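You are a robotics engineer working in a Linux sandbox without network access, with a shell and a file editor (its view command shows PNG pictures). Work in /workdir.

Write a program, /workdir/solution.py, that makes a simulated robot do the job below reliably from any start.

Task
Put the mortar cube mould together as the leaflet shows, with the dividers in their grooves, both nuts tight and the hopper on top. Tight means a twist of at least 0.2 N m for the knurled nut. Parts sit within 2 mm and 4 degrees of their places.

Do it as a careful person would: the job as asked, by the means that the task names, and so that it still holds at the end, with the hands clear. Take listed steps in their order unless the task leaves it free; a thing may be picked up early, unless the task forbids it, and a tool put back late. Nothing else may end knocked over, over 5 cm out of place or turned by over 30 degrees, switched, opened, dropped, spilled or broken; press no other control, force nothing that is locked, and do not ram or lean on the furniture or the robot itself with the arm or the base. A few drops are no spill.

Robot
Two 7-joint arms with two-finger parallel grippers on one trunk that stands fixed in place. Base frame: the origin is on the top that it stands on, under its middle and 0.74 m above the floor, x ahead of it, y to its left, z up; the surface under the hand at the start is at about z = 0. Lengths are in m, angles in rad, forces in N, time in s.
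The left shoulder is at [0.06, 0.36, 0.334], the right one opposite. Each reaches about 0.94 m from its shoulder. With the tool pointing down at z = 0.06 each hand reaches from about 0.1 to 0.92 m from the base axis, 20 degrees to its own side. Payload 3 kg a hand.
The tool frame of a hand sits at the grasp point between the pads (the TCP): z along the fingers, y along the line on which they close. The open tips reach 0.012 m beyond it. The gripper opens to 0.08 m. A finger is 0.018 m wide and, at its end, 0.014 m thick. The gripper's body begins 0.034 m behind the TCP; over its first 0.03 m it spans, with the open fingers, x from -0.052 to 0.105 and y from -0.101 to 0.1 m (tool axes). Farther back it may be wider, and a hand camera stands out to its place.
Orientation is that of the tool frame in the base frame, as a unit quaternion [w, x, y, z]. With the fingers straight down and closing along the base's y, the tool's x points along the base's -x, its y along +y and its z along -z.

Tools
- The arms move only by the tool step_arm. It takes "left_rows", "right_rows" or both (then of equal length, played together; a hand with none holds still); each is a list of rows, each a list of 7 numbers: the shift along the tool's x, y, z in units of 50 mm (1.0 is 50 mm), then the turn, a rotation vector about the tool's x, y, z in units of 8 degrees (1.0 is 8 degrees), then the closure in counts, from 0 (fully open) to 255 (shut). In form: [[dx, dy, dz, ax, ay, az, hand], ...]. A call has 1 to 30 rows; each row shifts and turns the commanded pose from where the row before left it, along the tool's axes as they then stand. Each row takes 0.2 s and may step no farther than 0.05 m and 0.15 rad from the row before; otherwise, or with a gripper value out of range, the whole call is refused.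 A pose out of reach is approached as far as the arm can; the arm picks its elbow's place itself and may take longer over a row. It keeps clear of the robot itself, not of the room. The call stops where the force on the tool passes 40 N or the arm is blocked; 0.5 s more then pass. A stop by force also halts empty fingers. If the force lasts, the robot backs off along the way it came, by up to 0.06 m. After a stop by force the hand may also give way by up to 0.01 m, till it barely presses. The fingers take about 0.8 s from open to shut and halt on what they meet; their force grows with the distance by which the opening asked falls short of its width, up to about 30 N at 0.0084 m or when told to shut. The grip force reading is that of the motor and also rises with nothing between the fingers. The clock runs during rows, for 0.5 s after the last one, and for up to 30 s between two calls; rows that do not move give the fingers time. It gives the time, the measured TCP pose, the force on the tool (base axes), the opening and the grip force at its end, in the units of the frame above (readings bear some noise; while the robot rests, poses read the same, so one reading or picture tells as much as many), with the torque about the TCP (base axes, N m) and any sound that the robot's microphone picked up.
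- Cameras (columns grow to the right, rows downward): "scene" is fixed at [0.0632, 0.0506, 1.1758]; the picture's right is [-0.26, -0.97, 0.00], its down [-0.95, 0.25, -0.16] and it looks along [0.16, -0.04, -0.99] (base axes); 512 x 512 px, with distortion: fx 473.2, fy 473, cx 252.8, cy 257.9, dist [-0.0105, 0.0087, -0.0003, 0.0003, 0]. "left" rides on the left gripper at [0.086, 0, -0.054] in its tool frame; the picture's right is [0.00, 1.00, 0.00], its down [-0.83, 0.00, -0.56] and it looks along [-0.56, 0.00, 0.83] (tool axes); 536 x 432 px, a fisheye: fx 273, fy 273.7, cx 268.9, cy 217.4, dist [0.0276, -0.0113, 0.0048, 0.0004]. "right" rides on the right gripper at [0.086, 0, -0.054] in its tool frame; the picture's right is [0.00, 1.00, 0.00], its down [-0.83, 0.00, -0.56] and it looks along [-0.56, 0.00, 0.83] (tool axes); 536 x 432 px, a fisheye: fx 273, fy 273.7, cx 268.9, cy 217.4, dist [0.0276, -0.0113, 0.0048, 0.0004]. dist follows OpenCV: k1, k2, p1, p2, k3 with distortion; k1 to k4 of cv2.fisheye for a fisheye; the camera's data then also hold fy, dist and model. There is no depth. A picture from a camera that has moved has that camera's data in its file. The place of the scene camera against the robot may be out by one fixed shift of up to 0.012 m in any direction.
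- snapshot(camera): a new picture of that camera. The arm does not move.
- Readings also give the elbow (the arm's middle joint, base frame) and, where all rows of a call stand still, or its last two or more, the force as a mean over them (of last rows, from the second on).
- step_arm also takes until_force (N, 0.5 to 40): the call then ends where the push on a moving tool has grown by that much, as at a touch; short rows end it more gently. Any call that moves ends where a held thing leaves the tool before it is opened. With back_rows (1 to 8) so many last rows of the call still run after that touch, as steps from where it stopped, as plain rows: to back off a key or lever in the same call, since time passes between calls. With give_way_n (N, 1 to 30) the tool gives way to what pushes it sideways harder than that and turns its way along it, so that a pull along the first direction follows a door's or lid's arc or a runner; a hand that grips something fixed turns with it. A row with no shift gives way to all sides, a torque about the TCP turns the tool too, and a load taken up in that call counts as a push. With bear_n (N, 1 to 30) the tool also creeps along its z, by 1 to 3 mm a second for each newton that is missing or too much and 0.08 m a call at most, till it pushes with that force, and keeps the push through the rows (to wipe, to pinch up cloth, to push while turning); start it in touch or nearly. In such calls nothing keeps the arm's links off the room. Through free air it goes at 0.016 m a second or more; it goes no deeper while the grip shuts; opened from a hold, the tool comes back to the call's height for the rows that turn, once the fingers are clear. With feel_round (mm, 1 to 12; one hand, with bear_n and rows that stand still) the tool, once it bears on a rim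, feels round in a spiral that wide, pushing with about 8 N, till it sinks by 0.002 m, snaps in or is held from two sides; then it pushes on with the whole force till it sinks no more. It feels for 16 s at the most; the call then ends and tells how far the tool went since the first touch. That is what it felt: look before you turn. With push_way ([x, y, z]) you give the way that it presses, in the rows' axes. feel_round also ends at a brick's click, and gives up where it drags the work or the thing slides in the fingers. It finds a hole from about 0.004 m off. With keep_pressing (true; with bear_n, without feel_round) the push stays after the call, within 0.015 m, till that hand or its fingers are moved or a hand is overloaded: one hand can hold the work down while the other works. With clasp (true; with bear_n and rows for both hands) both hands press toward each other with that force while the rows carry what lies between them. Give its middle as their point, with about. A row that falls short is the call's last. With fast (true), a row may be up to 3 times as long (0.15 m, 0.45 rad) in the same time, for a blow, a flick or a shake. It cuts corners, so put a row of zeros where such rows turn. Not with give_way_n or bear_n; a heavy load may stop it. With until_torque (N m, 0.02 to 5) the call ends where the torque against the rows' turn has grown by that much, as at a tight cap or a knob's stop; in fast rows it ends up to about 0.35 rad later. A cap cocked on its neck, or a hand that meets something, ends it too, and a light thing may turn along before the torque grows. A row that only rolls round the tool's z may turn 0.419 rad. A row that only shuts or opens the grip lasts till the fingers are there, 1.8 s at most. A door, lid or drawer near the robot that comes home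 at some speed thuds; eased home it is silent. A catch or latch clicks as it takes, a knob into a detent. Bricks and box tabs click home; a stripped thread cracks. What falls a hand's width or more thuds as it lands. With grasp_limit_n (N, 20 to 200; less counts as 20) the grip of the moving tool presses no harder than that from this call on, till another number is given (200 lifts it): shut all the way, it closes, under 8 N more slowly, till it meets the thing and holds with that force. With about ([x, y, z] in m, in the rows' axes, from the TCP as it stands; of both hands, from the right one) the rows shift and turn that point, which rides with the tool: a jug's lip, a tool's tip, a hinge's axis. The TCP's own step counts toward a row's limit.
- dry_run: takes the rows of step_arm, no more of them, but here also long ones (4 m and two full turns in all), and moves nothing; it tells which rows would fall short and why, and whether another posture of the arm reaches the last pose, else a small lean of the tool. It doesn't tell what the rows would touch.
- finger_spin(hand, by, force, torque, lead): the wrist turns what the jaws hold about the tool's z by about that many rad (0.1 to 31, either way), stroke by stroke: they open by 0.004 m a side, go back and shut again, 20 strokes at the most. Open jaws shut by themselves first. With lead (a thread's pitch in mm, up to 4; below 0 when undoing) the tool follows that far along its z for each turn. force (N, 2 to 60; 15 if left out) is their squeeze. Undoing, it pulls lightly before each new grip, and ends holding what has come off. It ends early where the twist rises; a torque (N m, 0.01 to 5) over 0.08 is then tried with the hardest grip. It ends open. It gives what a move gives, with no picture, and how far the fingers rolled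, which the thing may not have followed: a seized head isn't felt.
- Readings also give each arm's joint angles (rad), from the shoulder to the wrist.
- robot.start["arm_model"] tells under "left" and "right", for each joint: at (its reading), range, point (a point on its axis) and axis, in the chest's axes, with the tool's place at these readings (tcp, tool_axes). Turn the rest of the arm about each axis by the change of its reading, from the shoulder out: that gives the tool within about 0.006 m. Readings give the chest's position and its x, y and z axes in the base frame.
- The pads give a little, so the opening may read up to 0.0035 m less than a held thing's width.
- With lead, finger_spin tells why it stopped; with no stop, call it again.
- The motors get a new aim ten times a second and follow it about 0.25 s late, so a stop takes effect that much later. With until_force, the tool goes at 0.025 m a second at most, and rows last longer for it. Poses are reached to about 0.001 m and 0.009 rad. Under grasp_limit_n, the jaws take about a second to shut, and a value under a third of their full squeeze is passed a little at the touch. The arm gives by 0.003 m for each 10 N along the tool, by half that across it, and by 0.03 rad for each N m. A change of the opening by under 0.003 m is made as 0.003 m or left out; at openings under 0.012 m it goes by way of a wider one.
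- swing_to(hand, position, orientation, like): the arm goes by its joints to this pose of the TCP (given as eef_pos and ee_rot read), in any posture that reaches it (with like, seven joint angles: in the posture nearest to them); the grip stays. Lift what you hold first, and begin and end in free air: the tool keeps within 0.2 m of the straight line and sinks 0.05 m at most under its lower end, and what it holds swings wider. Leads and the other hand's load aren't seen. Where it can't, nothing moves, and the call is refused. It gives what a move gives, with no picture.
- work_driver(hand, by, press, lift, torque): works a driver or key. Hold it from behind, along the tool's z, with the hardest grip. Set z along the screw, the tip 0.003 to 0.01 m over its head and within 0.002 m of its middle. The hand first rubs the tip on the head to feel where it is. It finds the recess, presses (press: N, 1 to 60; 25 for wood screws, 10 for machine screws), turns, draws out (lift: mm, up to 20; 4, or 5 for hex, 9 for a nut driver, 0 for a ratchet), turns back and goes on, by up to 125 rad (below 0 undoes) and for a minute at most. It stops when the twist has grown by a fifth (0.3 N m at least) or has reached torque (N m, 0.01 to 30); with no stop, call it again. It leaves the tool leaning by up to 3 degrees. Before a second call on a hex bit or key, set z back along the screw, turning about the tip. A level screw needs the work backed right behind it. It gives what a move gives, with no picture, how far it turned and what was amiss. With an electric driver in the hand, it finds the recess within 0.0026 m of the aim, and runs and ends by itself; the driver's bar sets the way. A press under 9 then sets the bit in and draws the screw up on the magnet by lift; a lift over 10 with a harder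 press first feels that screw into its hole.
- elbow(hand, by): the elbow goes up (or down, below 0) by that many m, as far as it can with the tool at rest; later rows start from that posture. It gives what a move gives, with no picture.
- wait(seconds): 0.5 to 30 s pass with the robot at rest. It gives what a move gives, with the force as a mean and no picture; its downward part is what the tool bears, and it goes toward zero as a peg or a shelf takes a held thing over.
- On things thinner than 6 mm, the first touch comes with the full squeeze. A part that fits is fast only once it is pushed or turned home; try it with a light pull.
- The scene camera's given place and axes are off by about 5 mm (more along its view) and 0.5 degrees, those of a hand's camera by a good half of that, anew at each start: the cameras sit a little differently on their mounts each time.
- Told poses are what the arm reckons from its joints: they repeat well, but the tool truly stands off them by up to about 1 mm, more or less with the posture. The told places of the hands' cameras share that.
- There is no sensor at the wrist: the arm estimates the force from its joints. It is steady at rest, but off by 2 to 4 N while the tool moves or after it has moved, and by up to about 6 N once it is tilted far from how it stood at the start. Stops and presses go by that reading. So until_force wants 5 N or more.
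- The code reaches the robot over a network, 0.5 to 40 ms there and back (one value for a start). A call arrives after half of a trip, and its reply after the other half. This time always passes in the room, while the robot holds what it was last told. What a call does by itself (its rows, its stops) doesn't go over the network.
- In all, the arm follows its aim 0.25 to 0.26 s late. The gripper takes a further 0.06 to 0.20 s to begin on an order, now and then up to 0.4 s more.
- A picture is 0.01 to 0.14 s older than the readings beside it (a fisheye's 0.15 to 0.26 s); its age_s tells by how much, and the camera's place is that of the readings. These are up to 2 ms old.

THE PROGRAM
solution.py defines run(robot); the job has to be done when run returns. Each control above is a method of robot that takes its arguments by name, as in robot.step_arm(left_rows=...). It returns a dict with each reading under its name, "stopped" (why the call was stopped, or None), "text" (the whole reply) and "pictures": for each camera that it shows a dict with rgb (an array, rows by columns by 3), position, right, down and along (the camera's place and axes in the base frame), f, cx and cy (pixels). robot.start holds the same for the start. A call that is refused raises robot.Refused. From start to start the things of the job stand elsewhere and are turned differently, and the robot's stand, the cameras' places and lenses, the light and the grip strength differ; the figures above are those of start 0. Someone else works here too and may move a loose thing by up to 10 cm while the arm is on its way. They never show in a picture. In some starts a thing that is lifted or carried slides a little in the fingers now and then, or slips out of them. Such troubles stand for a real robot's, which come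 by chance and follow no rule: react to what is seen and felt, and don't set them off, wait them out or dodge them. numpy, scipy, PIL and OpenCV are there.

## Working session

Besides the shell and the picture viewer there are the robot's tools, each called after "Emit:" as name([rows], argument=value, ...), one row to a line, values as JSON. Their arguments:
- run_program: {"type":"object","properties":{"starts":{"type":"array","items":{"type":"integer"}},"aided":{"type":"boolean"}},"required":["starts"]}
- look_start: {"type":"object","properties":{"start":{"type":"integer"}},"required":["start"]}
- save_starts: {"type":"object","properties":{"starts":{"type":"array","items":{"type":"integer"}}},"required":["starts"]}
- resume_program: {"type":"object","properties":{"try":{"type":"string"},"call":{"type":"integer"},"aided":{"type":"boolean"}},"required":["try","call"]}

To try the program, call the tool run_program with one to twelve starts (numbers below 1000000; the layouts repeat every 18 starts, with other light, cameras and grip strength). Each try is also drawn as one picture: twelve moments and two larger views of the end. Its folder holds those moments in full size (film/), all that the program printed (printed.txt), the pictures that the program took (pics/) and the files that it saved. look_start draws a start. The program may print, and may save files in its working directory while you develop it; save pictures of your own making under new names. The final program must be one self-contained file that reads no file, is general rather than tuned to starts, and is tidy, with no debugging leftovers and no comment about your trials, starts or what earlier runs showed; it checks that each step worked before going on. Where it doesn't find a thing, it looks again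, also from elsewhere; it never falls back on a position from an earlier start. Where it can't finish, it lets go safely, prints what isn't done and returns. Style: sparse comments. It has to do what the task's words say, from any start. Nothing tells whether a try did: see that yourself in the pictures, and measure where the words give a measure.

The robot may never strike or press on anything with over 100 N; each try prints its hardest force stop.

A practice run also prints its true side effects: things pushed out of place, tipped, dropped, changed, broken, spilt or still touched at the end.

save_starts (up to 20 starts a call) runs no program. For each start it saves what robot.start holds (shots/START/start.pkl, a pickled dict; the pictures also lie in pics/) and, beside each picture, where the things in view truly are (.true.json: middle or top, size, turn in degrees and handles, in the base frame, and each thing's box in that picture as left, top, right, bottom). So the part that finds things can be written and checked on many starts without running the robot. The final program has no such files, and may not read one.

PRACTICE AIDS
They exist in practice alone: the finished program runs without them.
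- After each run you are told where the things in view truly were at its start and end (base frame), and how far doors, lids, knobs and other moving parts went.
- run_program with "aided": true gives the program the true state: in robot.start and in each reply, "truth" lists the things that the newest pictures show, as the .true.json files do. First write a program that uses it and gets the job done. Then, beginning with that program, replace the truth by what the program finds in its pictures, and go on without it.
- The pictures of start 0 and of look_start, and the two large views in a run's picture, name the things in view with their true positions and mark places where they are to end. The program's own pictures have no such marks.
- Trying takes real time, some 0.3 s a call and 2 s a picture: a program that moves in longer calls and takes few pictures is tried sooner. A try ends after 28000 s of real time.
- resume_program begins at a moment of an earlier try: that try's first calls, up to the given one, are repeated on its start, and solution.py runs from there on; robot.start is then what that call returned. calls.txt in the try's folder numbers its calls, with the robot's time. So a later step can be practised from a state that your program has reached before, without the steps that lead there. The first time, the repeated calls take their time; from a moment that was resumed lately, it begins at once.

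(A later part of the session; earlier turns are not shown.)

Emit:
run_program(starts=[58,64,76,82,54,57,59,66,67,70,60,71])

```text
start 58: the program ran to its end; ended at 1608 s after 1010 calls; force stops 6, the hardest at 80 N; side effects: none; picture: runs/023_start58/film.png
truly, at the start (base frame, m): mould base middle [0.302, 0.294, 0.038], turned 150.0 degrees; mould middle wall middle [0.057, 0.136, 0.02], turned 103.0 degrees; mould side wall middle [0.044, 0.618, 0.02], turned 121.0 degrees; mould side wall middle [0.199, -0.141, 0.02], turned -152.0 degrees; mould divider middle [0.19, 0.567, 0.026], turned -84.0 degrees; mould divider middle [0.194, 0.529, 0.026], turned -84.0 degrees; mould divider middle [0.198, 0.492, 0.026], turned -84.0 degrees; mould divider middle [0.202, 0.454, 0.026], turned -84.0 degrees; clamp bar middle [0.268, 0.642, 0.009], turned 12.0 degrees; mould divider middle [0.291, 0.076, 0.026], turned -80.0 degrees; mould divider middle [0.297, 0.039, 0.026], turned -80.0 degrees; mould divider middle [0.304, 0.001, 0.026], turned -80.0 degrees; mould divider middle [0.311, -0.036, 0.026], turned -80.0 degrees; clamp bar middle [0.319, 0.507, 0.009], turned -104.0 degrees; filling hopper middle [0.537, 0.007, 0.02], turned 86.0 degrees; knurled nut middle [0.181, 0.703, 0.009], turned -95.0 degrees
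truly, at the end (base frame, m): mould base middle [0.321, 0.272, 0.038], turned 139.0 degrees; mould middle wall middle [0.321, 0.272, 0.035], turned 139.0 degrees; mould side wall middle [0.285, 0.231, 0.035], turned -41.0 degrees; mould side wall middle [0.357, 0.312, 0.035], turned 139.0 degrees; mould divider middle [0.393, 0.245, 0.035], turned -41.0 degrees; mould divider middle [0.357, 0.276, 0.035], turned -41.0 degrees; mould divider middle [0.321, 0.308, 0.035], turned -41.0 degrees; mould divider middle [0.285, 0.339, 0.035], turned -41.0 degrees; clamp bar middle [0.395, 0.207, 0.056], turned 139.0 degrees; mould divider middle [0.322, 0.236, 0.035], turned 139.0 degrees; mould divider middle [0.358, 0.204, 0.035], turned -41.0 degrees; mould divider middle [0.249, 0.299, 0.035], turned -41.0 degrees; mould divider middle [0.285, 0.267, 0.035], turned -41.0 degrees; clamp bar middle [0.247, 0.336, 0.056], turned -41.0 degrees; filling hopper middle [0.321, 0.272, 0.068], turned 139.0 degrees; knurled nut middle [0.395, 0.207, 0.074], turned -131.0 degrees
The mould is put together.

start 64: the program ran to its end; ended at 1534 s after 972 calls; force stops 0; side effects: none; picture: runs/023_start64/film.png
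truly, at the start (base frame, m): mould base middle [0.427, 0.004, 0.038], turned -94.0 degrees; mould middle wall middle [0.157, -0.08, 0.02], turned 90.0 degrees; mould side wall middle [0.234, 0.243, 0.02], turned -84.0 degrees; mould side wall middle [0.259, -0.129, 0.02], turned -89.0 degrees; mould divider middle [0.315, 0.284, 0.026], turned -74.0 degrees; mould divider middle [0.325, 0.247, 0.026], turned -74.0 degrees; mould divider middle [0.335, 0.211, 0.026], turned -74.0 degrees; mould divider middle [0.346, 0.174, 0.026], turned -74.0 degrees; clamp bar middle [0.352, 0.393, 0.009], turned -99.0 degrees; mould divider middle [0.326, -0.175, 0.026], turned -85.0 degrees; mould divider middle [0.33, -0.213, 0.026], turned -85.0 degrees; mould divider middle [0.333, -0.251, 0.026], turned -85.0 degrees; mould divider middle [0.336, -0.289, 0.026], turned -85.0 degrees; clamp bar middle [-0.002, 0.22, 0.009], turned -89.0 degrees; filling hopper middle [0.484, -0.265, 0.02], turned -88.0 degrees; knurled nut middle [0.143, 0.193, 0.009], turned 13.0 degrees
truly, at the end (base frame, m): mould base middle [0.427, 0.004, 0.038], turned -94.0 degrees; mould middle wall middle [0.426, 0.005, 0.035], turned 86.0 degrees; mould side wall middle [0.481, 0.001, 0.035], turned 86.0 degrees; mould side wall middle [0.373, 0.008, 0.035], turned -94.0 degrees; mould divider middle [0.404, 0.078, 0.035], turned -93.0 degrees; mould divider middle [0.459, 0.075, 0.035], turned -94.0 degrees; mould divider middle [0.451, -0.021, 0.035], turned -94.0 degrees; mould divider middle [0.448, -0.069, 0.035], turned -94.0 degrees; clamp bar middle [0.42, -0.094, 0.056], turned -94.0 degrees; mould divider middle [0.455, 0.027, 0.035], turned 86.0 degrees; mould divider middle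 [0.401, 0.03, 0.035], turned 87.0 degrees; mould divider middle [0.398, -0.018, 0.035], turned -94.0 degrees; mould divider middle [0.394, -0.066, 0.035], turned -93.0 degrees; clamp bar middle [0.433, 0.103, 0.056], turned 86.0 degrees; filling hopper middle [0.427, 0.005, 0.068], turned -94.0 degrees; knurled nut middle [0.42, -0.093, 0.074], turned 157.0 degrees
The mould is put together.

start 76: the program ran to its end; ended at 1606 s after 970 calls; force stops 1, the hardest at 40 N; side effects: none; picture: runs/023_start76/film.png
truly, at the start (base frame, m): mould base middle [0.302, 0.294, 0.038], turned 150.0 degrees; mould middle wall middle [0.057, 0.136, 0.02], turned 103.0 degrees; mould side wall middle [0.044, 0.618, 0.02], turned 121.0 degrees; mould side wall middle [0.199, -0.141, 0.02], turned -152.0 degrees; mould divider middle [0.19, 0.567, 0.026], turned -84.0 degrees; mould divider middle [0.194, 0.529, 0.026], turned -84.0 degrees; mould divider middle [0.198, 0.492, 0.026], turned -84.0 degrees; mould divider middle [0.202, 0.454, 0.026], turned -84.0 degrees; clamp bar middle [0.268, 0.642, 0.009], turned 12.0 degrees; mould divider middle [0.291, 0.076, 0.026], turned -80.0 degrees; mould divider middle [0.297, 0.039, 0.026], turned -80.0 degrees; mould divider middle [0.304, 0.001, 0.026], turned -80.0 degrees; mould divider middle [0.311, -0.036, 0.026], turned -80.0 degrees; clamp bar middle [0.319, 0.507, 0.009], turned -104.0 degrees; filling hopper middle [0.537, 0.007, 0.02], turned 86.0 degrees; knurled nut middle [0.181, 0.703, 0.009], turned -95.0 degrees
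truly, at the end (base frame, m): mould base middle [0.32, 0.272, 0.038], turned 135.0 degrees; mould middle wall middle [0.32, 0.272, 0.035], turned 135.0 degrees; mould side wall middle [0.282, 0.233, 0.035], turned -45.0 degrees; mould side wall middle [0.359, 0.31, 0.035], turned 135.0 degrees; mould divider middle [0.357, 0.274, 0.035], turned -45.0 degrees; mould divider middle [0.323, 0.308, 0.035], turned -45.0 degrees; mould divider middle [0.289, 0.342, 0.035], turned -45.0 degrees; clamp bar middle [0.39, 0.202, 0.056], turned -45.0 degrees; mould divider middle [0.318, 0.235, 0.035], turned 135.0 degrees; mould divider middle [0.284, 0.27, 0.035], turned -45.0 degrees; mould divider middle [0.25, 0.303, 0.035], turned -45.0 degrees; clamp bar middle [0.251, 0.341, 0.056], turned -45.0 degrees; filling hopper middle [0.32, 0.272, 0.068], turned 135.0 degrees; knurled nut middle [0.389, 0.202, 0.074], turned 27.0 degrees; knurled nut middle [0.251, 0.341, 0.074], turned 23.0 degrees
The mould is put together.

start 82: the program ran to its end; ended at 1548 s after 969 calls; force stops 0; side effects: none; picture: runs/023_start82/film.png
truly, at the start (base frame, m): mould base middle [0.427, 0.004, 0.038], turned -94.0 degrees; mould middle wall middle [0.157, -0.08, 0.02], turned 90.0 degrees; mould side wall middle [0.234, 0.243, 0.02], turned -84.0 degrees; mould side wall middle [0.259, -0.129, 0.02], turned -89.0 degrees; mould divider middle [0.315, 0.284, 0.026], turned -74.0 degrees; mould divider middle [0.325, 0.247, 0.026], turned -74.0 degrees; mould divider middle [0.335, 0.211, 0.026], turned -74.0 degrees; mould divider middle [0.346, 0.174, 0.026], turned -74.0 degrees; clamp bar middle [0.352, 0.393, 0.009], turned -99.0 degrees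; mould divider middle [0.326, -0.175, 0.026], turned -85.0 degrees; mould divider middle [0.33, -0.213, 0.026], turned -85.0 degrees; mould divider middle [0.333, -0.251, 0.026], turned -85.0 degrees; mould divider middle [0.336, -0.289, 0.026], turned -85.0 degrees; filling hopper middle [0.484, -0.265, 0.02], turned -88.0 degrees; knurled nut middle [0.143, 0.193, 0.009], turned 13.0 degrees; knurled nut middle [0.461, 0.269, 0.009], turned 168.0 degrees
truly, at the end (base frame, m): mould base middle [0.427, 0.004, 0.038], turned -94.0 degrees; mould middle wall middle [0.427, 0.005, 0.035], turned 86.0 degrees; mould side wall middle [0.481, 0.001, 0.035], turned 86.0 degrees; mould side wall middle [0.373, 0.008, 0.035], turned -94.0 degrees; mould divider middle [0.452, -0.022, 0.035], turned 86.0 degrees; mould divider middle [0.395, -0.066, 0.035], turned -94.0 degrees; mould divider middle [0.398, -0.017, 0.035], turned 86.0 degrees; mould divider middle [0.449, -0.069, 0.035], turned 86.0 degrees; clamp bar middle [0.42, -0.094, 0.056], turned -94.0 degrees; mould divider middle [0.456, 0.026, 0.035], turned 86.0 degrees; mould divider middle [0.458, 0.075, 0.035], turned 86.0 degrees; mould divider middle [0.401, 0.03, 0.035], turned -94.0 degrees; mould divider middle [0.404, 0.078, 0.035], turned -94.0 degrees; clamp bar middle [0.433, 0.103, 0.056], turned -94.0 degrees; filling hopper middle [0.427, 0.004, 0.068], turned 86.0 degrees; knurled nut middle [0.42, -0.093, 0.074], turned 6.0 degrees
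The mould is put together.

start 54: the program ran to its end; ended at 1116 s after 743 calls; force stops 0; side effects: none; picture: runs/023_start54/film.png
truly, at the start (base frame, m): mould base middle [0.359, 0.008, 0.038], turned -97.0 degrees; mould middle wall middle [0.254, 0.052, 0.02], turned -98.0 degrees; mould side wall middle [0.205, 0.033, 0.02], turned -106.0 degrees; mould side wall middle [0.127, -0.229, 0.02], turned -12.0 degrees; mould divider middle [0.486, 0.323, 0.026], turned -97.0 degrees; mould divider middle [0.481, 0.285, 0.026], turned -97.0 degrees; mould divider middle [0.476, 0.247, 0.026], turned -97.0 degrees; mould divider middle [0.471, 0.21, 0.026], turned -97.0 degrees; clamp bar middle [0.471, -0.074, 0.009], turned 165.0 degrees; mould divider middle [0.303, -0.192, 0.026], turned -97.0 degrees; mould divider middle [0.299, -0.23, 0.026], turned -97.0 degrees; mould divider middle [0.294, -0.268, 0.026], turned -97.0 degrees; mould divider middle [0.289, -0.305, 0.026], turned -97.0 degrees; clamp bar middle [0.252, 0.358, 0.009], turned 22.0 degrees; filling hopper middle [0.457, -0.311, 0.02], turned -118.0 degrees; knurled nut middle [0.568, 0.338, 0.009], turned -61.0 degrees
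truly, at the end (base frame, m): mould base middle [0.359, 0.008, 0.038], turned -97.0 degrees; mould middle wall middle [0.359, 0.009, 0.035], turned -97.0 degrees; mould side wall middle [0.305, 0.015, 0.035], turned -97.0 degrees; mould side wall middle [0.413, 0.002, 0.035], turned 83.0 degrees; mould divider middle [0.378, -0.067, 0.035], turned 83.0 degrees; mould divider middle [0.383, -0.019, 0.035], turned -97.0 degrees; mould divider middle [0.389, 0.029, 0.035], turned 83.0 degrees; mould divider middle [0.394, 0.076, 0.035], turned 83.0 degrees; clamp bar middle [0.347, -0.09, 0.056], turned 83.0 degrees; mould divider middle [0.323, -0.06, 0.035], turned -97.0 degrees; mould divider middle [0.329, -0.012, 0.035], turned 83.0 degrees; mould divider middle [0.335, 0.035, 0.035], turned 83.0 degrees; mould divider middle [0.341, 0.083, 0.035], turned 84.0 degrees; clamp bar middle [0.371, 0.105, 0.056], turned 83.0 degrees; filling hopper middle [0.359, 0.008, 0.068], turned 83.0 degrees; knurled nut middle [0.371, 0.105, 0.074], turned 153.0 degrees
The mould is put together.

start 57: the program ran to its end; ended at 1341 s after 904 calls; force stops 0; side effects: none; picture: runs/023_start57/film.png
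truly, at the start (base frame, m): mould base middle [0.455, 0.046, 0.038], turned 93.0 degrees; mould middle wall middle [0.209, 0.142, 0.02], turned 168.0 degrees; mould side wall middle [0.285, 0.359, 0.02], turned -91.0 degrees; mould side wall middle [0.164, -0.064, 0.02], turned 64.0 degrees; mould divider middle [0.353, 0.374, 0.026], turned -95.0 degrees; mould divider middle [0.349, 0.336, 0.026], turned -95.0 degrees; mould divider middle [0.346, 0.298, 0.026], turned -95.0 degrees; mould divider middle [0.343, 0.261, 0.026], turned -95.0 degrees; clamp bar middle [0.482, 0.277, 0.009], turned -35.0 degrees; mould divider middle [0.313, -0.185, 0.026], turned -97.0 degrees; mould divider middle [0.309, -0.223, 0.026], turned -97.0 degrees; mould divider middle [0.304, -0.261, 0.026], turned -97.0 degrees; mould divider middle [0.3, -0.298, 0.026], turned -97.0 degrees; clamp bar middle [0.179, 0.279, 0.009], turned -21.0 degrees; filling hopper middle [0.482, -0.314, 0.02], turned -82.0 degrees; knurled nut middle [0.613, 0.275, 0.009], turned 37.0 degrees
truly, at the end (base frame, m): mould base middle [0.455, 0.046, 0.038], turned 93.0 degrees; mould middle wall middle [0.455, 0.046, 0.035], turned 93.0 degrees; mould side wall middle [0.401, 0.043, 0.035], turned -87.0 degrees; mould side wall middle [0.509, 0.049, 0.035], turned 93.0 degrees; mould divider middle [0.478, 0.12, 0.035], turned -87.0 degrees; mould divider middle [0.485, -0.025, 0.035], turned -87.0 degrees; mould divider middle [0.427, 0.069, 0.035], turned 93.0 degrees; mould divider middle [0.432, -0.027, 0.035], turned -87.0 degrees; clamp bar middle [0.461, -0.052, 0.056], turned -87.0 degrees; mould divider middle [0.424, 0.116, 0.035], turned -87.0 degrees; mould divider middle [0.429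, 0.02, 0.035], turned -87.0 degrees; mould divider middle [0.483, 0.023, 0.035], turned 93.0 degrees; mould divider middle [0.48, 0.072, 0.035], turned 93.0 degrees; clamp bar middle [0.45, 0.144, 0.056], turned 93.0 degrees; filling hopper middle [0.455, 0.046, 0.068], turned 93.0 degrees; knurled nut middle [0.45, 0.144, 0.074], turned -145.0 degrees
The mould is put together.

start 59: the program ran to its end; ended at 1099 s after 764 calls; force stops 0; side effects: none; picture: runs/023_start59/film.png
truly, at the start (base frame, m): mould base middle [0.356, 0.031, 0.038], turned 101.0 degrees; mould middle wall middle [0.239, 0.007, 0.02], turned -76.0 degrees; mould side wall middle [0.138, 0.113, 0.02], turned -95.0 degrees; mould side wall middle [0.128, -0.173, 0.02], turned 105.0 degrees; mould divider middle [0.233, 0.336, 0.026], turned -76.0 degrees; mould divider middle [0.242, 0.299, 0.026], turned -76.0 degrees; mould divider middle [0.252, 0.262, 0.026], turned -76.0 degrees; mould divider middle [0.261, 0.226, 0.026], turned -76.0 degrees; clamp bar middle [0.404, 0.266, 0.009], turned -65.0 degrees; mould divider middle [0.303, -0.161, 0.026], turned -44.0 degrees; mould divider middle [0.33, -0.188, 0.026], turned -44.0 degrees; mould divider middle [0.357, -0.214, 0.026], turned -44.0 degrees; mould divider middle [0.384, -0.241, 0.026], turned -44.0 degrees; clamp bar middle [0.537, 0.385, 0.009], turned 23.0 degrees; filling hopper middle [0.526, -0.235, 0.02], turned 10.0 degrees; knurled nut middle [0.455, 0.202, 0.009], turned 76.0 degrees
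truly, at the end (base frame, m): mould base middle [0.356, 0.031, 0.038], turned 101.0 degrees; mould middle wall middle [0.357, 0.03, 0.035], turned -79.0 degrees; mould side wall middle [0.41, 0.041, 0.035], turned 101.0 degrees; mould side wall middle [0.304, 0.02, 0.035], turned -79.0 degrees; mould divider middle [0.379, 0.059, 0.035], turned -78.0 degrees; mould divider middle [0.388, 0.012, 0.035], turned -79.0 degrees; mould divider middle [0.369, 0.106, 0.035], turned 101.0 degrees; mould divider middle [0.344, -0.046, 0.035], turned 101.0 degrees; clamp bar middle [0.376, -0.066, 0.056], turned 101.0 degrees; mould divider middle [0.325, 0.048, 0.035], turned 101.0 degrees; mould divider middle [0.315, 0.095, 0.035], turned 102.0 degrees; mould divider middle [0.397, -0.035, 0.035], turned -79.0 degrees; mould divider middle [0.335, 0.001, 0.035], turned 101.0 degrees; clamp bar middle [0.338, 0.126, 0.056], turned -79.0 degrees; filling hopper middle [0.357, 0.029, 0.068], turned -79.0 degrees; knurled nut middle [0.376, -0.065, 0.074], turned 35.0 degrees
The mould is put together.

start 66: the program ran to its end; ended at 1263 s after 869 calls; force stops 0; side effects: none; picture: runs/023_start66/film.png
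truly, at the start (base frame, m): mould base middle [0.391, 0.224, 0.038], turned -86.0 degrees; mould middle wall middle [0.25, 0.217, 0.02], turned 89.0 degrees; mould side wall middle [0.171, 0.563, 0.02], turned 134.0 degrees; mould side wall middle [0.221, -0.16, 0.02], turned 98.0 degrees; mould divider middle [0.37, 0.508, 0.026], turned -97.0 degrees; mould divider middle [0.365, 0.47, 0.026], turned -97.0 degrees; mould divider middle [0.36, 0.433, 0.026], turned -97.0 degrees; mould divider middle [0.355, 0.395, 0.026], turned -97.0 degrees; clamp bar middle [0.129, 0.222, 0.009], turned -86.0 degrees; mould divider middle [0.313, 0.023, 0.026], turned -86.0 degrees; mould divider middle [0.316, -0.015, 0.026], turned -86.0 degrees; mould divider middle [0.319, -0.053, 0.026], turned -86.0 degrees; mould divider middle [0.322, -0.091, 0.026], turned -86.0 degrees; clamp bar middle [0.523, 0.518, 0.009], turned -143.0 degrees; filling hopper middle [0.508, -0.116, 0.02], turned -170.0 degrees; knurled nut middle [0.448, 0.418, 0.009], turned -78.0 degrees
truly, at the end (base frame, m): mould base middle [0.391, 0.224, 0.038], turned -87.0 degrees; mould middle wall middle [0.391, 0.224, 0.035], turned -86.0 degrees; mould side wall middle [0.337, 0.221, 0.035], turned -86.0 degrees; mould side wall middle [0.445, 0.227, 0.035], turned 93.0 degrees; mould divider middle [0.369, 0.15, 0.035], turned 93.0 degrees; mould divider middle [0.366, 0.198, 0.035], turned -87.0 degrees; mould divider middle [0.363, 0.246, 0.035], turned -86.0 degrees; mould divider middle [0.36, 0.294, 0.035], turned -86.0 degrees; clamp bar middle [0.385, 0.322, 0.056], turned -86.0 degrees; mould divider middle [0.423, 0.154, 0.035], turned -87.0 degrees; mould divider middle [0.42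, 0.201, 0.035], turned -86.0 degrees; mould divider middle [0.414, 0.298, 0.035], turned -86.0 degrees; mould divider middle [0.416, 0.249, 0.035], turned -87.0 degrees; clamp bar middle [0.397, 0.126, 0.056], turned -87.0 degrees; filling hopper middle [0.391, 0.224, 0.068], turned 94.0 degrees; knurled nut middle [0.385, 0.322, 0.074], turned -150.0 degrees
The mould is put together.

start 67: the program ran to its end; ended at 1175 s after 781 calls; force stops 0; side effects: none; picture: runs/023_start67/film.png
truly, at the start (base frame, m): mould base middle [0.44, -0.185, 0.038], turned -178.0 degrees; mould middle wall middle [0.23, -0.25, 0.02], turned -99.0 degrees; mould side wall middle [0.14, 0.109, 0.02], turned -23.0 degrees; mould side wall middle [0.238, -0.498, 0.02], turned 102.0 degrees; mould divider middle [0.397, 0.17, 0.026], turned -97.0 degrees; mould divider middle [0.392, 0.132, 0.026], turned -97.0 degrees; mould divider middle [0.387, 0.095, 0.026], turned -97.0 degrees; mould divider middle [0.382, 0.057, 0.026], turned -97.0 degrees; clamp bar middle [0.574, 0.204, 0.009], turned -76.0 degrees; mould divider middle [0.369, -0.341, 0.026], turned -85.0 degrees; mould divider middle [0.373, -0.379, 0.026], turned -85.0 degrees; mould divider middle [0.376, -0.417, 0.026], turned -85.0 degrees; mould divider middle [0.38, -0.455, 0.026], turned -85.0 degrees; clamp bar middle [0.61, 0.155, 0.009], turned 96.0 degrees; filling hopper middle [0.503, -0.363, 0.02], turned -88.0 degrees; knurled nut middle [0.281, 0.098, 0.009], turned -130.0 degrees
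truly, at the end (base frame, m): mould base middle [0.44, -0.185, 0.038], turned -178.0 degrees; mould middle wall middle [0.44, -0.185, 0.035], turned 2.0 degrees; mould side wall middle [0.442, -0.238, 0.035], turned 2.0 degrees; mould side wall middle [0.438, -0.131, 0.035], turned -178.0 degrees; mould divider middle [0.465, -0.21, 0.035], turned -178.0 degrees; mould divider middle [0.513, -0.208, 0.035], turned 2.0 degrees; mould divider middle [0.369, -0.214, 0.035], turned 2.0 degrees; mould divider middle [0.511, -0.154, 0.035], turned -178.0 degrees; clamp bar middle [0.343, -0.189, 0.056], turned -177.0 degrees; mould divider middle [0.417, -0.212, 0.035], turned -178.0 degrees; mould divider middle [0.415, -0.159, 0.035], turned 2.0 degrees; mould divider middle [0.368, -0.161, 0.035], turned 2.0 degrees; mould divider middle [0.463, -0.156, 0.035], turned 3.0 degrees; clamp bar middle [0.538, -0.181, 0.056], turned -178.0 degrees; filling hopper middle [0.44, -0.185, 0.068], turned 2.0 degrees; knurled nut middle [0.538, -0.181, 0.074], turned -176.0 degrees
The mould is put together.

start 70: the program ran to its end; ended at 1286 s after 922 calls; force stops 0; side effects: none; picture: runs/023_start70/film.png
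truly, at the start (base frame, m): mould base middle [0.419, 0.074, 0.038], turned -106.0 degrees; mould middle wall middle [0.171, 0.08, 0.02], turned 8.0 degrees; mould side wall middle [0.579, 0.444, 0.02], turned -13.0 degrees; mould side wall middle [0.173, -0.122, 0.02], turned 97.0 degrees; mould divider middle [0.418, 0.42, 0.026], turned -113.0 degrees; mould divider middle [0.403, 0.385, 0.026], turned -113.0 degrees; mould divider middle [0.388, 0.35, 0.026], turned -113.0 degrees; mould divider middle [0.373, 0.315, 0.026], turned -113.0 degrees; clamp bar middle [0.598, 0.344, 0.009], turned 100.0 degrees; mould divider middle [0.312, -0.078, 0.026], turned -104.0 degrees; mould divider middle [0.303, -0.115, 0.026], turned -104.0 degrees; mould divider middle [0.294, -0.152, 0.026], turned -104.0 degrees; mould divider middle [0.285, -0.189, 0.026], turned -104.0 degrees; clamp bar middle [0.247, 0.236, 0.009], turned -57.0 degrees; filling hopper middle [0.434, -0.174, 0.02], turned -95.0 degrees; knurled nut middle [0.563, 0.529, 0.009], turned 11.0 degrees
truly, at the end (base frame, m): mould base middle [0.419, 0.074, 0.038], turned -106.0 degrees; mould middle wall middle [0.42, 0.074, 0.035], turned -106.0 degrees; mould side wall middle [0.471, 0.059, 0.035], turned 74.0 degrees; mould side wall middle [0.367, 0.088, 0.035], turned -106.0 degrees; mould divider middle [0.413, 0.15, 0.035], turned 74.0 degrees; mould divider middle [0.401, 0.104, 0.035], turned 74.0 degrees; mould divider middle [0.387, 0.058, 0.035], turned 74.0 degrees; mould divider middle [0.374, 0.012, 0.035], turned -106.0 degrees; clamp bar middle [0.393, -0.021, 0.056], turned 74.0 degrees; mould divider middle [0.439, 0.043, 0.035], turned -106.0 degrees; mould divider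 middle [0.452, 0.089, 0.035], turned -106.0 degrees; mould divider middle [0.426, -0.003, 0.035], turned 74.0 degrees; mould divider middle [0.466, 0.135, 0.035], turned 74.0 degrees; clamp bar middle [0.446, 0.168, 0.056], turned 74.0 degrees; filling hopper middle [0.42, 0.073, 0.068], turned 74.0 degrees; knurled nut middle [0.446, 0.168, 0.074], turned -146.0 degrees
The mould is put together.

start 60: the program ran to its end; ended at 1364 s after 904 calls; force stops 3, the hardest at 52 N; side effects: none; picture: runs/023_start60/film.png
truly, at the start (base frame, m): mould base middle [0.328, 0.091, 0.038], turned -101.0 degrees; mould middle wall middle [0.163, 0.009, 0.02], turned -93.0 degrees; mould side wall middle [0.007, 0.188, 0.02], turned -49.0 degrees; mould side wall middle [0.252, -0.173, 0.02], turned 94.0 degrees; mould divider middle [0.233, 0.416, 0.026], turned -90.0 degrees; mould divider middle [0.234, 0.378, 0.026], turned -90.0 degrees; mould divider middle [0.234, 0.34, 0.026], turned -90.0 degrees; mould divider middle [0.234, 0.302, 0.026], turned -90.0 degrees; clamp bar middle [0.353, 0.307, 0.009], turned -119.0 degrees; mould divider middle [0.101, -0.007, 0.026], turned -94.0 degrees; mould divider middle [0.098, -0.045, 0.026], turned -94.0 degrees; mould divider middle [0.096, -0.082, 0.026], turned -94.0 degrees; mould divider middle [0.094, -0.12, 0.026], turned -94.0 degrees; clamp bar middle [0.459, 0.477, 0.009], turned 141.0 degrees; filling hopper middle [0.42, -0.262, 0.02], turned -4.0 degrees; knurled nut middle [0.349, 0.425, 0.009], turned 110.0 degrees
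truly, at the end (base frame, m): mould base middle [0.331, 0.069, 0.038], turned -102.0 degrees; mould middle wall middle [0.331, 0.068, 0.035], turned -102.0 degrees; mould side wall middle [0.278, 0.079, 0.035], turned -102.0 degrees; mould side wall middle [0.384, 0.058, 0.035], turned 78.0 degrees; mould divider middle [0.3, 0.05, 0.035], turned 78.0 degrees; mould divider middle [0.319, 0.144, 0.035], turned 78.0 degrees; mould divider middle [0.353, 0.039, 0.035], turned -101.0 degrees; mould divider middle [0.362, 0.086, 0.035], turned -101.0 degrees; clamp bar middle [0.351, 0.164, 0.056], turned -102.0 degrees; mould divider middle [0.291, 0.003, 0.035], turned 78.0 degrees; mould divider middle [0.31, 0.097, 0.035], turned 78.0 degrees; mould divider middle [0.343, -0.008, 0.035], turned -101.0 degrees; mould divider middle [0.372, 0.134, 0.035], turned -101.0 degrees; clamp bar middle [0.312, -0.028, 0.056], turned -102.0 degrees; filling hopper middle [0.332, 0.068, 0.068], turned -102.0 degrees; knurled nut middle [0.351, 0.165, 0.074], turned 93.0 degrees
The mould is put together.

start 71: the program ran to its end; ended at 1327 s after 895 calls; force stops 0; side effects: none; picture: runs/023_start71/film.png
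truly, at the start (base frame, m): mould base middle [0.409, -0.161, 0.038], turned -79.0 degrees; mould middle wall middle [0.143, -0.061, 0.02], turned -50.0 degrees; mould side wall middle [0.181, 0.191, 0.02], turned -161.0 degrees; mould side wall middle [0.311, -0.486, 0.02], turned -47.0 degrees; mould divider middle [0.35, 0.138, 0.026], turned -92.0 degrees; mould divider middle [0.349, 0.1, 0.026], turned -92.0 degrees; mould divider middle [0.348, 0.062, 0.026], turned -92.0 degrees; mould divider middle [0.347, 0.024, 0.026], turned -92.0 degrees; clamp bar middle [0.227, -0.272, 0.009], turned 89.0 degrees; mould divider middle [0.41, -0.362, 0.026], turned -77.0 degrees; mould divider middle [0.418, -0.399, 0.026], turned -77.0 degrees; mould divider middle [0.426, -0.436, 0.026], turned -77.0 degrees; mould divider middle [0.435, -0.473, 0.026], turned -77.0 degrees; clamp bar middle [0.538, 0.134, 0.009], turned -97.0 degrees; filling hopper middle [0.542, -0.414, 0.02], turned 102.0 degrees; knurled nut middle [0.217, -0.198, 0.009], turned 34.0 degrees
truly, at the end (base frame, m): mould base middle [0.409, -0.161, 0.038], turned -79.0 degrees; mould middle wall middle [0.41, -0.161, 0.035], turned 101.0 degrees; mould side wall middle [0.356, -0.171, 0.035], turned -79.0 degrees; mould side wall middle [0.462, -0.15, 0.035], turned 101.0 degrees; mould divider middle [0.37, -0.095, 0.035], turned 101.0 degrees; mould divider middle [0.432, -0.132, 0.035], turned 102.0 degrees; mould divider middle [0.45, -0.226, 0.035], turned 102.0 degrees; clamp bar middle [0.427, -0.258, 0.056], turned -79.0 degrees; mould divider middle [0.388, -0.19, 0.035], turned 101.0 degrees; mould divider middle [0.378, -0.143, 0.035], turned -79.0 degrees; mould divider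 middle [0.423, -0.085, 0.035], turned -78.0 degrees; mould divider middle [0.441, -0.179, 0.035], turned -79.0 degrees; clamp bar middle [0.391, -0.065, 0.056], turned 101.0 degrees; filling hopper middle [0.41, -0.161, 0.068], turned 101.0 degrees; knurled nut middle [0.391, -0.065, 0.074], turned 97.0 degrees; knurled nut middle [0.428, -0.257, 0.074], turned -170.0 degrees
The mould is put together.
```

```bash
cd /workdir; for s in 58 60 76; do echo == $s; grep -n 'TROUBLE\|shove\|hunt\|!!\|exceed\|passed\|force limit\| N)' runs/023_start$s/log.txt | cut -c1-260; done
```

```text
== 58
92:## hunt base s17+5 [320.8 271.9 0.0][0.0 0.0 -41.4] up [-0.00 0.00 1.00] 0.88 cpu 6
93:## shoved None base [336.1 271.4 0.0][0.0 0.0 -45.7] [320.8 271.9 0.0][0.0 0.0 -41.4]
402:!! REFUSED step_arm the divider slipped out of the fingers []
403:## c292 TROUBLE Missing('the divider slipped out of the fingers')
423:## hunt divider s75+5 [306.5 0.5 14.9][-3.1 39.2 -166.2] up [-0.00 -0.45 0.89] 0.70 cpu 6
482:!! REFUSED swing_to the right arm refused: it found no way there; nothing moved [0.52 1.17 1.14 1.41 -0.94 1.36 -2.27]
603:c434 726s swing_to l n=0  p=[509.6 439.0 131.9] F=[-5.6 1.0 11.6] Tz=-0.09 w=0.0289 J=[0.06 0.28 -0.34 2.26 0.46 1.06 0.39] dq=0.24 | stopped (left hand): the force on the tool passed its limit at 74 N (the readings are from after the stop); the commanded 
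604:## c434 TROUBLE Trouble('the left arm was stopped: stopped (left hand): the force on the tool passed its limit at 74 N (the readings are from after the stop); the commanded pose is now the measured one')
940:c661 1063s swing_to l n=0  p=[476.9 427.2 120.6] F=[-1.0 -0.7 3.0] Tz=0.01 w=0.0416 J=[-0.43 0.18 0.24 2.43 0.04 0.86 -1.29] dq=1.24 | stopped (left hand): the force on the tool passed its limit at 44 N (the readings are from after the stop); the commanded
941:## c661 TROUBLE Trouble('the left arm was stopped: stopped (left hand): the force on the tool passed its limit at 44 N (the readings are from after the stop); the commanded pose is now the measured one')
943:c662 1067s swing_to l n=0  p=[474.9 437.4 118.0] F=[0.6 0.8 0.6] Tz=0.07 w=0.0416 J=[-0.42 0.18 0.22 2.43 0.02 0.85 -1.24] dq=0.70 | stopped (left hand): the force on the tool passed its limit at 40 N (the readings are from after the stop); the commanded p
944:## c662 TROUBLE Trouble('the left arm was stopped: stopped (left hand): the force on the tool passed its limit at 40 N (the readings are from after the stop); the commanded pose is now the measured one')
946:c663 1073s swing_to l n=0  p=[608.8 530.6 262.0] F=[-1.2 1.3 2.0] Tz=0.07 w=0.0416 J=[-0.38 0.08 0.11 2.22 -0.33 0.66 -0.83] dq=0.19 | stopped (left hand): the force on the tool passed its limit at 80 N (the readings are from after the stop); the commanded
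947:## c663 TROUBLE Trouble('the left arm was stopped: stopped (left hand): the force on the tool passed its limit at 80 N (the readings are from after the stop); the commanded pose is now the measured one')
949:c664 1078s swing_to l n=0  p=[568.4 552.1 214.3] F=[0.6 -2.8 3.7] Tz=0.13 w=0.0416 J=[-0.21 0.10 -0.10 2.33 -0.52 0.61 -0.79] dq=0.47 | stopped (left hand): the force on the tool passed its limit at 69 N (the readings are from after the stop); the commande
950:## c664 TROUBLE Trouble('the left arm was stopped: stopped (left hand): the force on the tool passed its limit at 69 N (the readings are from after the stop); the commanded pose is now the measured one')
952:c665 1082s swing_to l n=0  p=[565.3 553.2 211.8] F=[0.0 1.6 -0.1] Tz=-0.04 w=0.0416 J=[-0.18 0.08 -0.16 2.37 -0.51 0.52 -0.85] dq=0.91 | stopped (left hand): the force on the tool passed its limit at 50 N (the readings are from after the stop); the command
953:## c665 TROUBLE Trouble('the left arm was stopped: stopped (left hand): the force on the tool passed its limit at 50 N (the readings are from after the stop); the commanded pose is now the measured one')
== 60
184:!! REFUSED swing_to the left arm refused: it found no way there; nothing moved [1.38 -0.06 -0.56 2.72 -1.64 -0.02 0.31]
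196:## c150 TROUBLE Slid('the side wall has slid in the fingers')
397:## c283 TROUBLE Slid('the divider has slid in the fingers')
707:!! REFUSED step_arm the clamp bar slipped out of the fingers []
708:## c496 TROUBLE Missing('the clamp bar slipped out of the fingers')
726:## hunt clamp bar s125+5 [447.6 483.1 0.0][0.0 0.0 51.5] up [-0.00 0.00 1.00] 0.92 cpu 5
987:## c696 TROUBLE Trouble('the left hand did not get through: it fell short')
989:c698 1036s swing_to l n=0  p=[316.9 -0.2 78.2] F=[-4.3 4.0 2.0] Tz=0.04 w=0.0433 J=[2.32 0.84 -1.24 2.45 1.21 0.87 2.02] dq=0.72 | stopped (left hand): the force on the tool passed its limit at 41 N (the readings are from after the stop); the commanded pos
990:## c698 tighten Trouble('the left arm was stopped: stopped (left hand): the force on the tool passed its limit at 41 N (the readings are from after the stop); the commanded pose is now the measured one') cpu 1
991:## c698 TROUBLE Trouble('the left arm was stopped: stopped (left hand): the force on the tool passed its limit at 41 N (the readings are from after the stop); the commanded pose is now the measured one')
992:c699 1039s swing_to l n=0  p=[318.4 3.6 75.1] F=[1.7 1.8 -0.4] Tz=0.12 w=0.0499 J=[2.23 0.78 -1.20 2.43 1.15 0.91 1.94] dq=0.88 | stopped (left hand): the force on the tool passed its limit at 52 N (the readings are from after the stop); the commanded pose
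993:## c699 tighten Trouble('the left arm was stopped: stopped (left hand): the force on the tool passed its limit at 52 N (the readings are from after the stop); the commanded pose is now the measured one') cpu 2
994:## c699 TROUBLE Trouble('the left arm was stopped: stopped (left hand): the force on the tool passed its limit at 52 N (the readings are from after the stop); the commanded pose is now the measured one')
995:c700 1042s swing_to l n=0  p=[320.3 -2.0 77.5] F=[1.1 2.2 0.2] Tz=0.04 w=0.0499 J=[2.11 0.69 -1.15 2.39 1.09 0.95 1.84] dq=0.36 | stopped (left hand): the force on the tool passed its limit at 49 N (the readings are from after the stop); the commanded pose
996:## c700 tighten Trouble('the left arm was stopped: stopped (left hand): the force on the tool passed its limit at 49 N (the readings are from after the stop); the commanded pose is now the measured one') cpu 2
997:## c700 TROUBLE Trouble('the left arm was stopped: stopped (left hand): the force on the tool passed its limit at 49 N (the readings are from after the stop); the commanded pose is now the measured one')
1005:## c704 TROUBLE Missing('the base is not where it was')
1023:## hunt base s161+5 [331.3 68.2 0.0][0.0 -0.0 -101.7] up [0.00 0.00 1.00] 0.83 cpu 7
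== 76
67:c63 110s step_arm l n=17  p=[414.2 295.1 35.0] F=[0.0 1.9 0.3] Tz=0.02 w=0.0 | stopped in row 9 (left hand): the force on the tool passed its limit at 40 N (the readings are from after the stop); the commanded pose is now the measured one
76:!! REFUSED swing_to the left arm refused: it found no way there; nothing moved [1.01 -0.42 -0.23 2.94 2.76 -0.55 -2.03]
80:!! REFUSED swing_to the left arm refused: it found no way there; nothing moved [1.01 -0.42 -0.23 2.94 2.76 -0.55 -2.03]
97:## hunt base s17+5 [302.3 287.5 0.0][0.0 0.0 -33.8] up [-0.00 0.00 1.00] 0.78 cpu 6
98:## shoved None base [308.4 271.5 0.0][0.0 0.0 -49.6] [302.3 287.5 0.0][0.0 0.0 -33.8]
135:## hunt base s23+5 [313.3 271.7 0.0][-0.0 -0.0 138.2] up [0.00 -0.00 1.00] 0.80 cpu 5
136:## shoved None base [326.2 269.8 0.0][0.0 0.0 -45.6] [313.3 271.7 0.0][0.0 0.0 -41.8]
172:## hunt base s29+5 [319.6 271.6 0.0][0.0 -0.0 134.9] up [0.00 -0.00 1.00] 0.85 cpu 6
173:## shoved None base [326.3 261.0 0.0][0.0 0.0 -50.5] [319.6 271.6 0.0][0.0 0.0 -45.1]
749:## c538 TROUBLE Missing('the clamp bar is not where it was')
769:## hunt clamp bar s133+5 [349.6 581.0 0.0][-0.0 -0.0 158.4] up [-0.00 -0.00 1.00] 0.96 cpu 5
```

```bash
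cd /workdir && for s in 64 82 54 57 59 66 67 70 71; do echo == $s; grep -n 'TROUBLE\|shove\|hunt\|!!' runs/023_start$s/log.txt | cut -c1-200; done
```

```text
== 64
684:## c465 plan shove clamp bar left [-134.6 221.8 19.3][-113.1 110.4 28.2] [65.0 1.5 0.0] [57.4 217.0 0.0][0.0 0.0 -2.3] cpu 45
729:## hunt clamp bar s125+4 [51.9 221.2 0.0][0.0 -0.0 1.1] up [0.00 0.00 1.00] 0.91 cpu 4
730:## shoved None clamp bar [57.4 217.0 0.0][0.0 0.0 -2.3] [51.9 221.2 0.0][0.0 -0.0 1.1]
731:## c508 plan shove clamp bar right [-76.8 194.8 19.3][-141.5 80.0 35.3] [95.0 1.7 0.0] [140.8 230.5 0.0][0.0 0.0 7.5] cpu 34
767:## hunt clamp bar s130+5 [137.4 224.4 0.0][-0.0 0.0 -174.8] up [-0.00 -0.00 1.00] 0.96 cpu 6
768:## shoved None clamp bar [140.8 230.5 0.0][0.0 0.0 7.5] [137.4 224.4 0.0][-0.0 0.0 -174.8]
789:!! REFUSED swing_to the clamp bar slipped out of the fingers [0.87 1.25 0.32 0.78 0.04 1.06 -1.41]
790:## c558 TROUBLE Missing('the clamp bar slipped out of the fingers')
812:## hunt clamp bar s139+5 [257.2 318.2 18.0][-179.9 -7.2 0.0] up [-0.00 -0.00 -1.00] 0.87 cpu 5
== 82
87:!! REFUSED swing_to the middle wall slipped out of the fingers [0.70 0.20 0.07 2.36 -0.02 0.58 -0.85]
88:## c76 TROUBLE Missing('the middle wall slipped out of the fingers')
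107:## hunt middle wall s21+5 [191.9 -67.3 0.0][-0.0 -0.0 -64.9] up [0.00 -0.00 1.00] 0.91 cpu 6
319:## c232 TROUBLE Slid('the divider has slid in the fingers')
576:## c399 TROUBLE Slid('the divider has slid in the fingers')
782:## c536 plan shove clamp bar left [-133.4 221.0 19.3][-113.1 110.4 28.2] [65.0 1.5 0.0] [58.7 216.2 0.0][0.0 0.0 -2.3] cpu 41
826:## hunt clamp bar s140+4 [52.8 220.5 0.0][0.0 0.0 1.6] up [-0.00 0.00 1.00] 1.00 cpu 5
827:## shoved None clamp bar [58.7 216.2 0.0][0.0 0.0 -2.3] [52.8 220.5 0.0][0.0 0.0 1.6]
828:## c578 plan shove clamp bar right [-75.8 198.0 19.4][-73.6 -131.5 -21.1] [95.0 2.6 0.0] [142.8 223.0 0.0][0.0 0.0 1.6] cpu 32
864:## hunt clamp bar s145+5 [139.2 220.4 0.0][0.0 0.0 -177.4] up [-0.00 -0.00 1.00] 0.99 cpu 5
865:## shoved None clamp bar [142.8 223.0 0.0][0.0 0.0 1.6] [139.2 220.4 0.0][0.0 0.0 -177.4]
1279:!! REFUSED step_arm the hopper slipped out of the fingers []
1280:## c913 TROUBLE Missing('the hopper slipped out of the fingers')
1307:## hunt hopper s190+5 [519.8 -267.2 0.0][0.0 0.0 100.4] up [0.00 0.00 1.00] 0.96 cpu 5
== 54
== 57
88:!! REFUSED step_arm the middle wall slipped out of the fingers []
89:## c77 TROUBLE Missing('the middle wall slipped out of the fingers')
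108:## hunt middle wall s21+5 [209.5 143.9 0.0][0.0 -0.0 167.1] up [0.00 -0.00 1.00] 0.88 cpu 6
724:!! REFUSED step_arm the clamp bar slipped out of the fingers []
725:## c503 TROUBLE Missing('the clamp bar slipped out of the fingers')
744:## hunt clamp bar s134+5 [286.8 121.3 0.0][0.0 -0.0 -98.1] up [-0.00 0.00 1.00] 0.94 cpu 5
994:## c692 TROUBLE Missing('the nut is not where it was')
1012:## hunt nut s168+5 [696.8 261.9 -0.3][-0.0 0.0 0.0] up [-0.00 -0.00 1.00] 0.75 cpu 3
== 59
364:## c255 TROUBLE Slid('the divider has slid in the fingers')
412:## c281 TROUBLE Slid('the divider has slid in the fingers')
== 66
948:## c663 TROUBLE Trouble('the nut does not get tight')
== 67
420:!! REFUSED step_arm the divider slipped out of the fingers []
421:## c297 TROUBLE Missing('the divider slipped out of the fingers')
439:## hunt divider s77+5 [375.7 56.9 5.5][-0.0 -0.0 -7.4] up [0.00 -0.00 1.00] 0.96 cpu 6
== 70
182:!! REFUSED step_arm the side wall slipped out of the fingers []
183:## c139 TROUBLE Missing('the side wall slipped out of the fingers')
205:## hunt side wall s37+5 [577.6 440.8 0.0][-0.0 -0.0 -14.4] up [0.00 -0.00 1.00] 0.87 cpu 6
283:## c211 TROUBLE Slid('the divider has slid in the fingers')
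319:## c231 TROUBLE Slid('the divider has slid in the fingers')
346:## c245 TROUBLE Slid('the divider has slid in the fingers')
354:## c249 TROUBLE Slid('the divider has slid in the fingers')
368:## c256 TROUBLE Slid('the divider has shifted in the fingers')
386:## c269 TROUBLE Missing('the divider is not where it was')
404:## hunt divider s71+5 [451.9 238.9 0.0][-0.0 0.0 0.7] up [-0.00 -0.00 1.00] 0.82 cpu 6
657:## c446 TROUBLE Slid('the divider has slid in the fingers')
684:## c460 TROUBLE Slid('the divider has slid in the fingers')
692:## c464 TROUBLE Slid('the divider has slid in the fingers')
== 71
565:## c391 TROUBLE Slid('the divider has slid in the fingers')
605:## c415 TROUBLE Missing('the clamp bar is not where it was')
622:## hunt clamp bar s108+5 [635.0 137.1 0.0][0.0 -0.0 -5.6] up [0.00 0.00 1.00] 0.87 cpu 6
640:!! REFUSED step_arm the clamp bar slipped out of the fingers []
641:## c444 TROUBLE Missing('the clamp bar slipped out of the fingers')
669:## hunt clamp bar s117+5 [628.9 149.8 18.0][-23.5 178.5 -0.0] up [-0.00 -0.00 -1.00] 0.82 cpu 5
670:## c471 plan shove clamp bar left [574.0 110.3 18.9][99.4 129.5 -17.5] [-24.6 91.8 0.0] [604.9 180.3 18.0][57.6 170.5 0.0] cpu 0
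697:## hunt clamp bar s123+5 [618.6 193.0 18.0][43.8 174.6 0.0] up [-0.00 0.00 -1.00] 0.84 cpu 5
698:## shoved None clamp bar [604.9 180.3 18.0][57.6 170.5 0.0] [618.6 193.0 18.0][43.8 174.6 0.0]
1018:## c723 TROUBLE Trouble('the left hand did not get through: it fell short')
```

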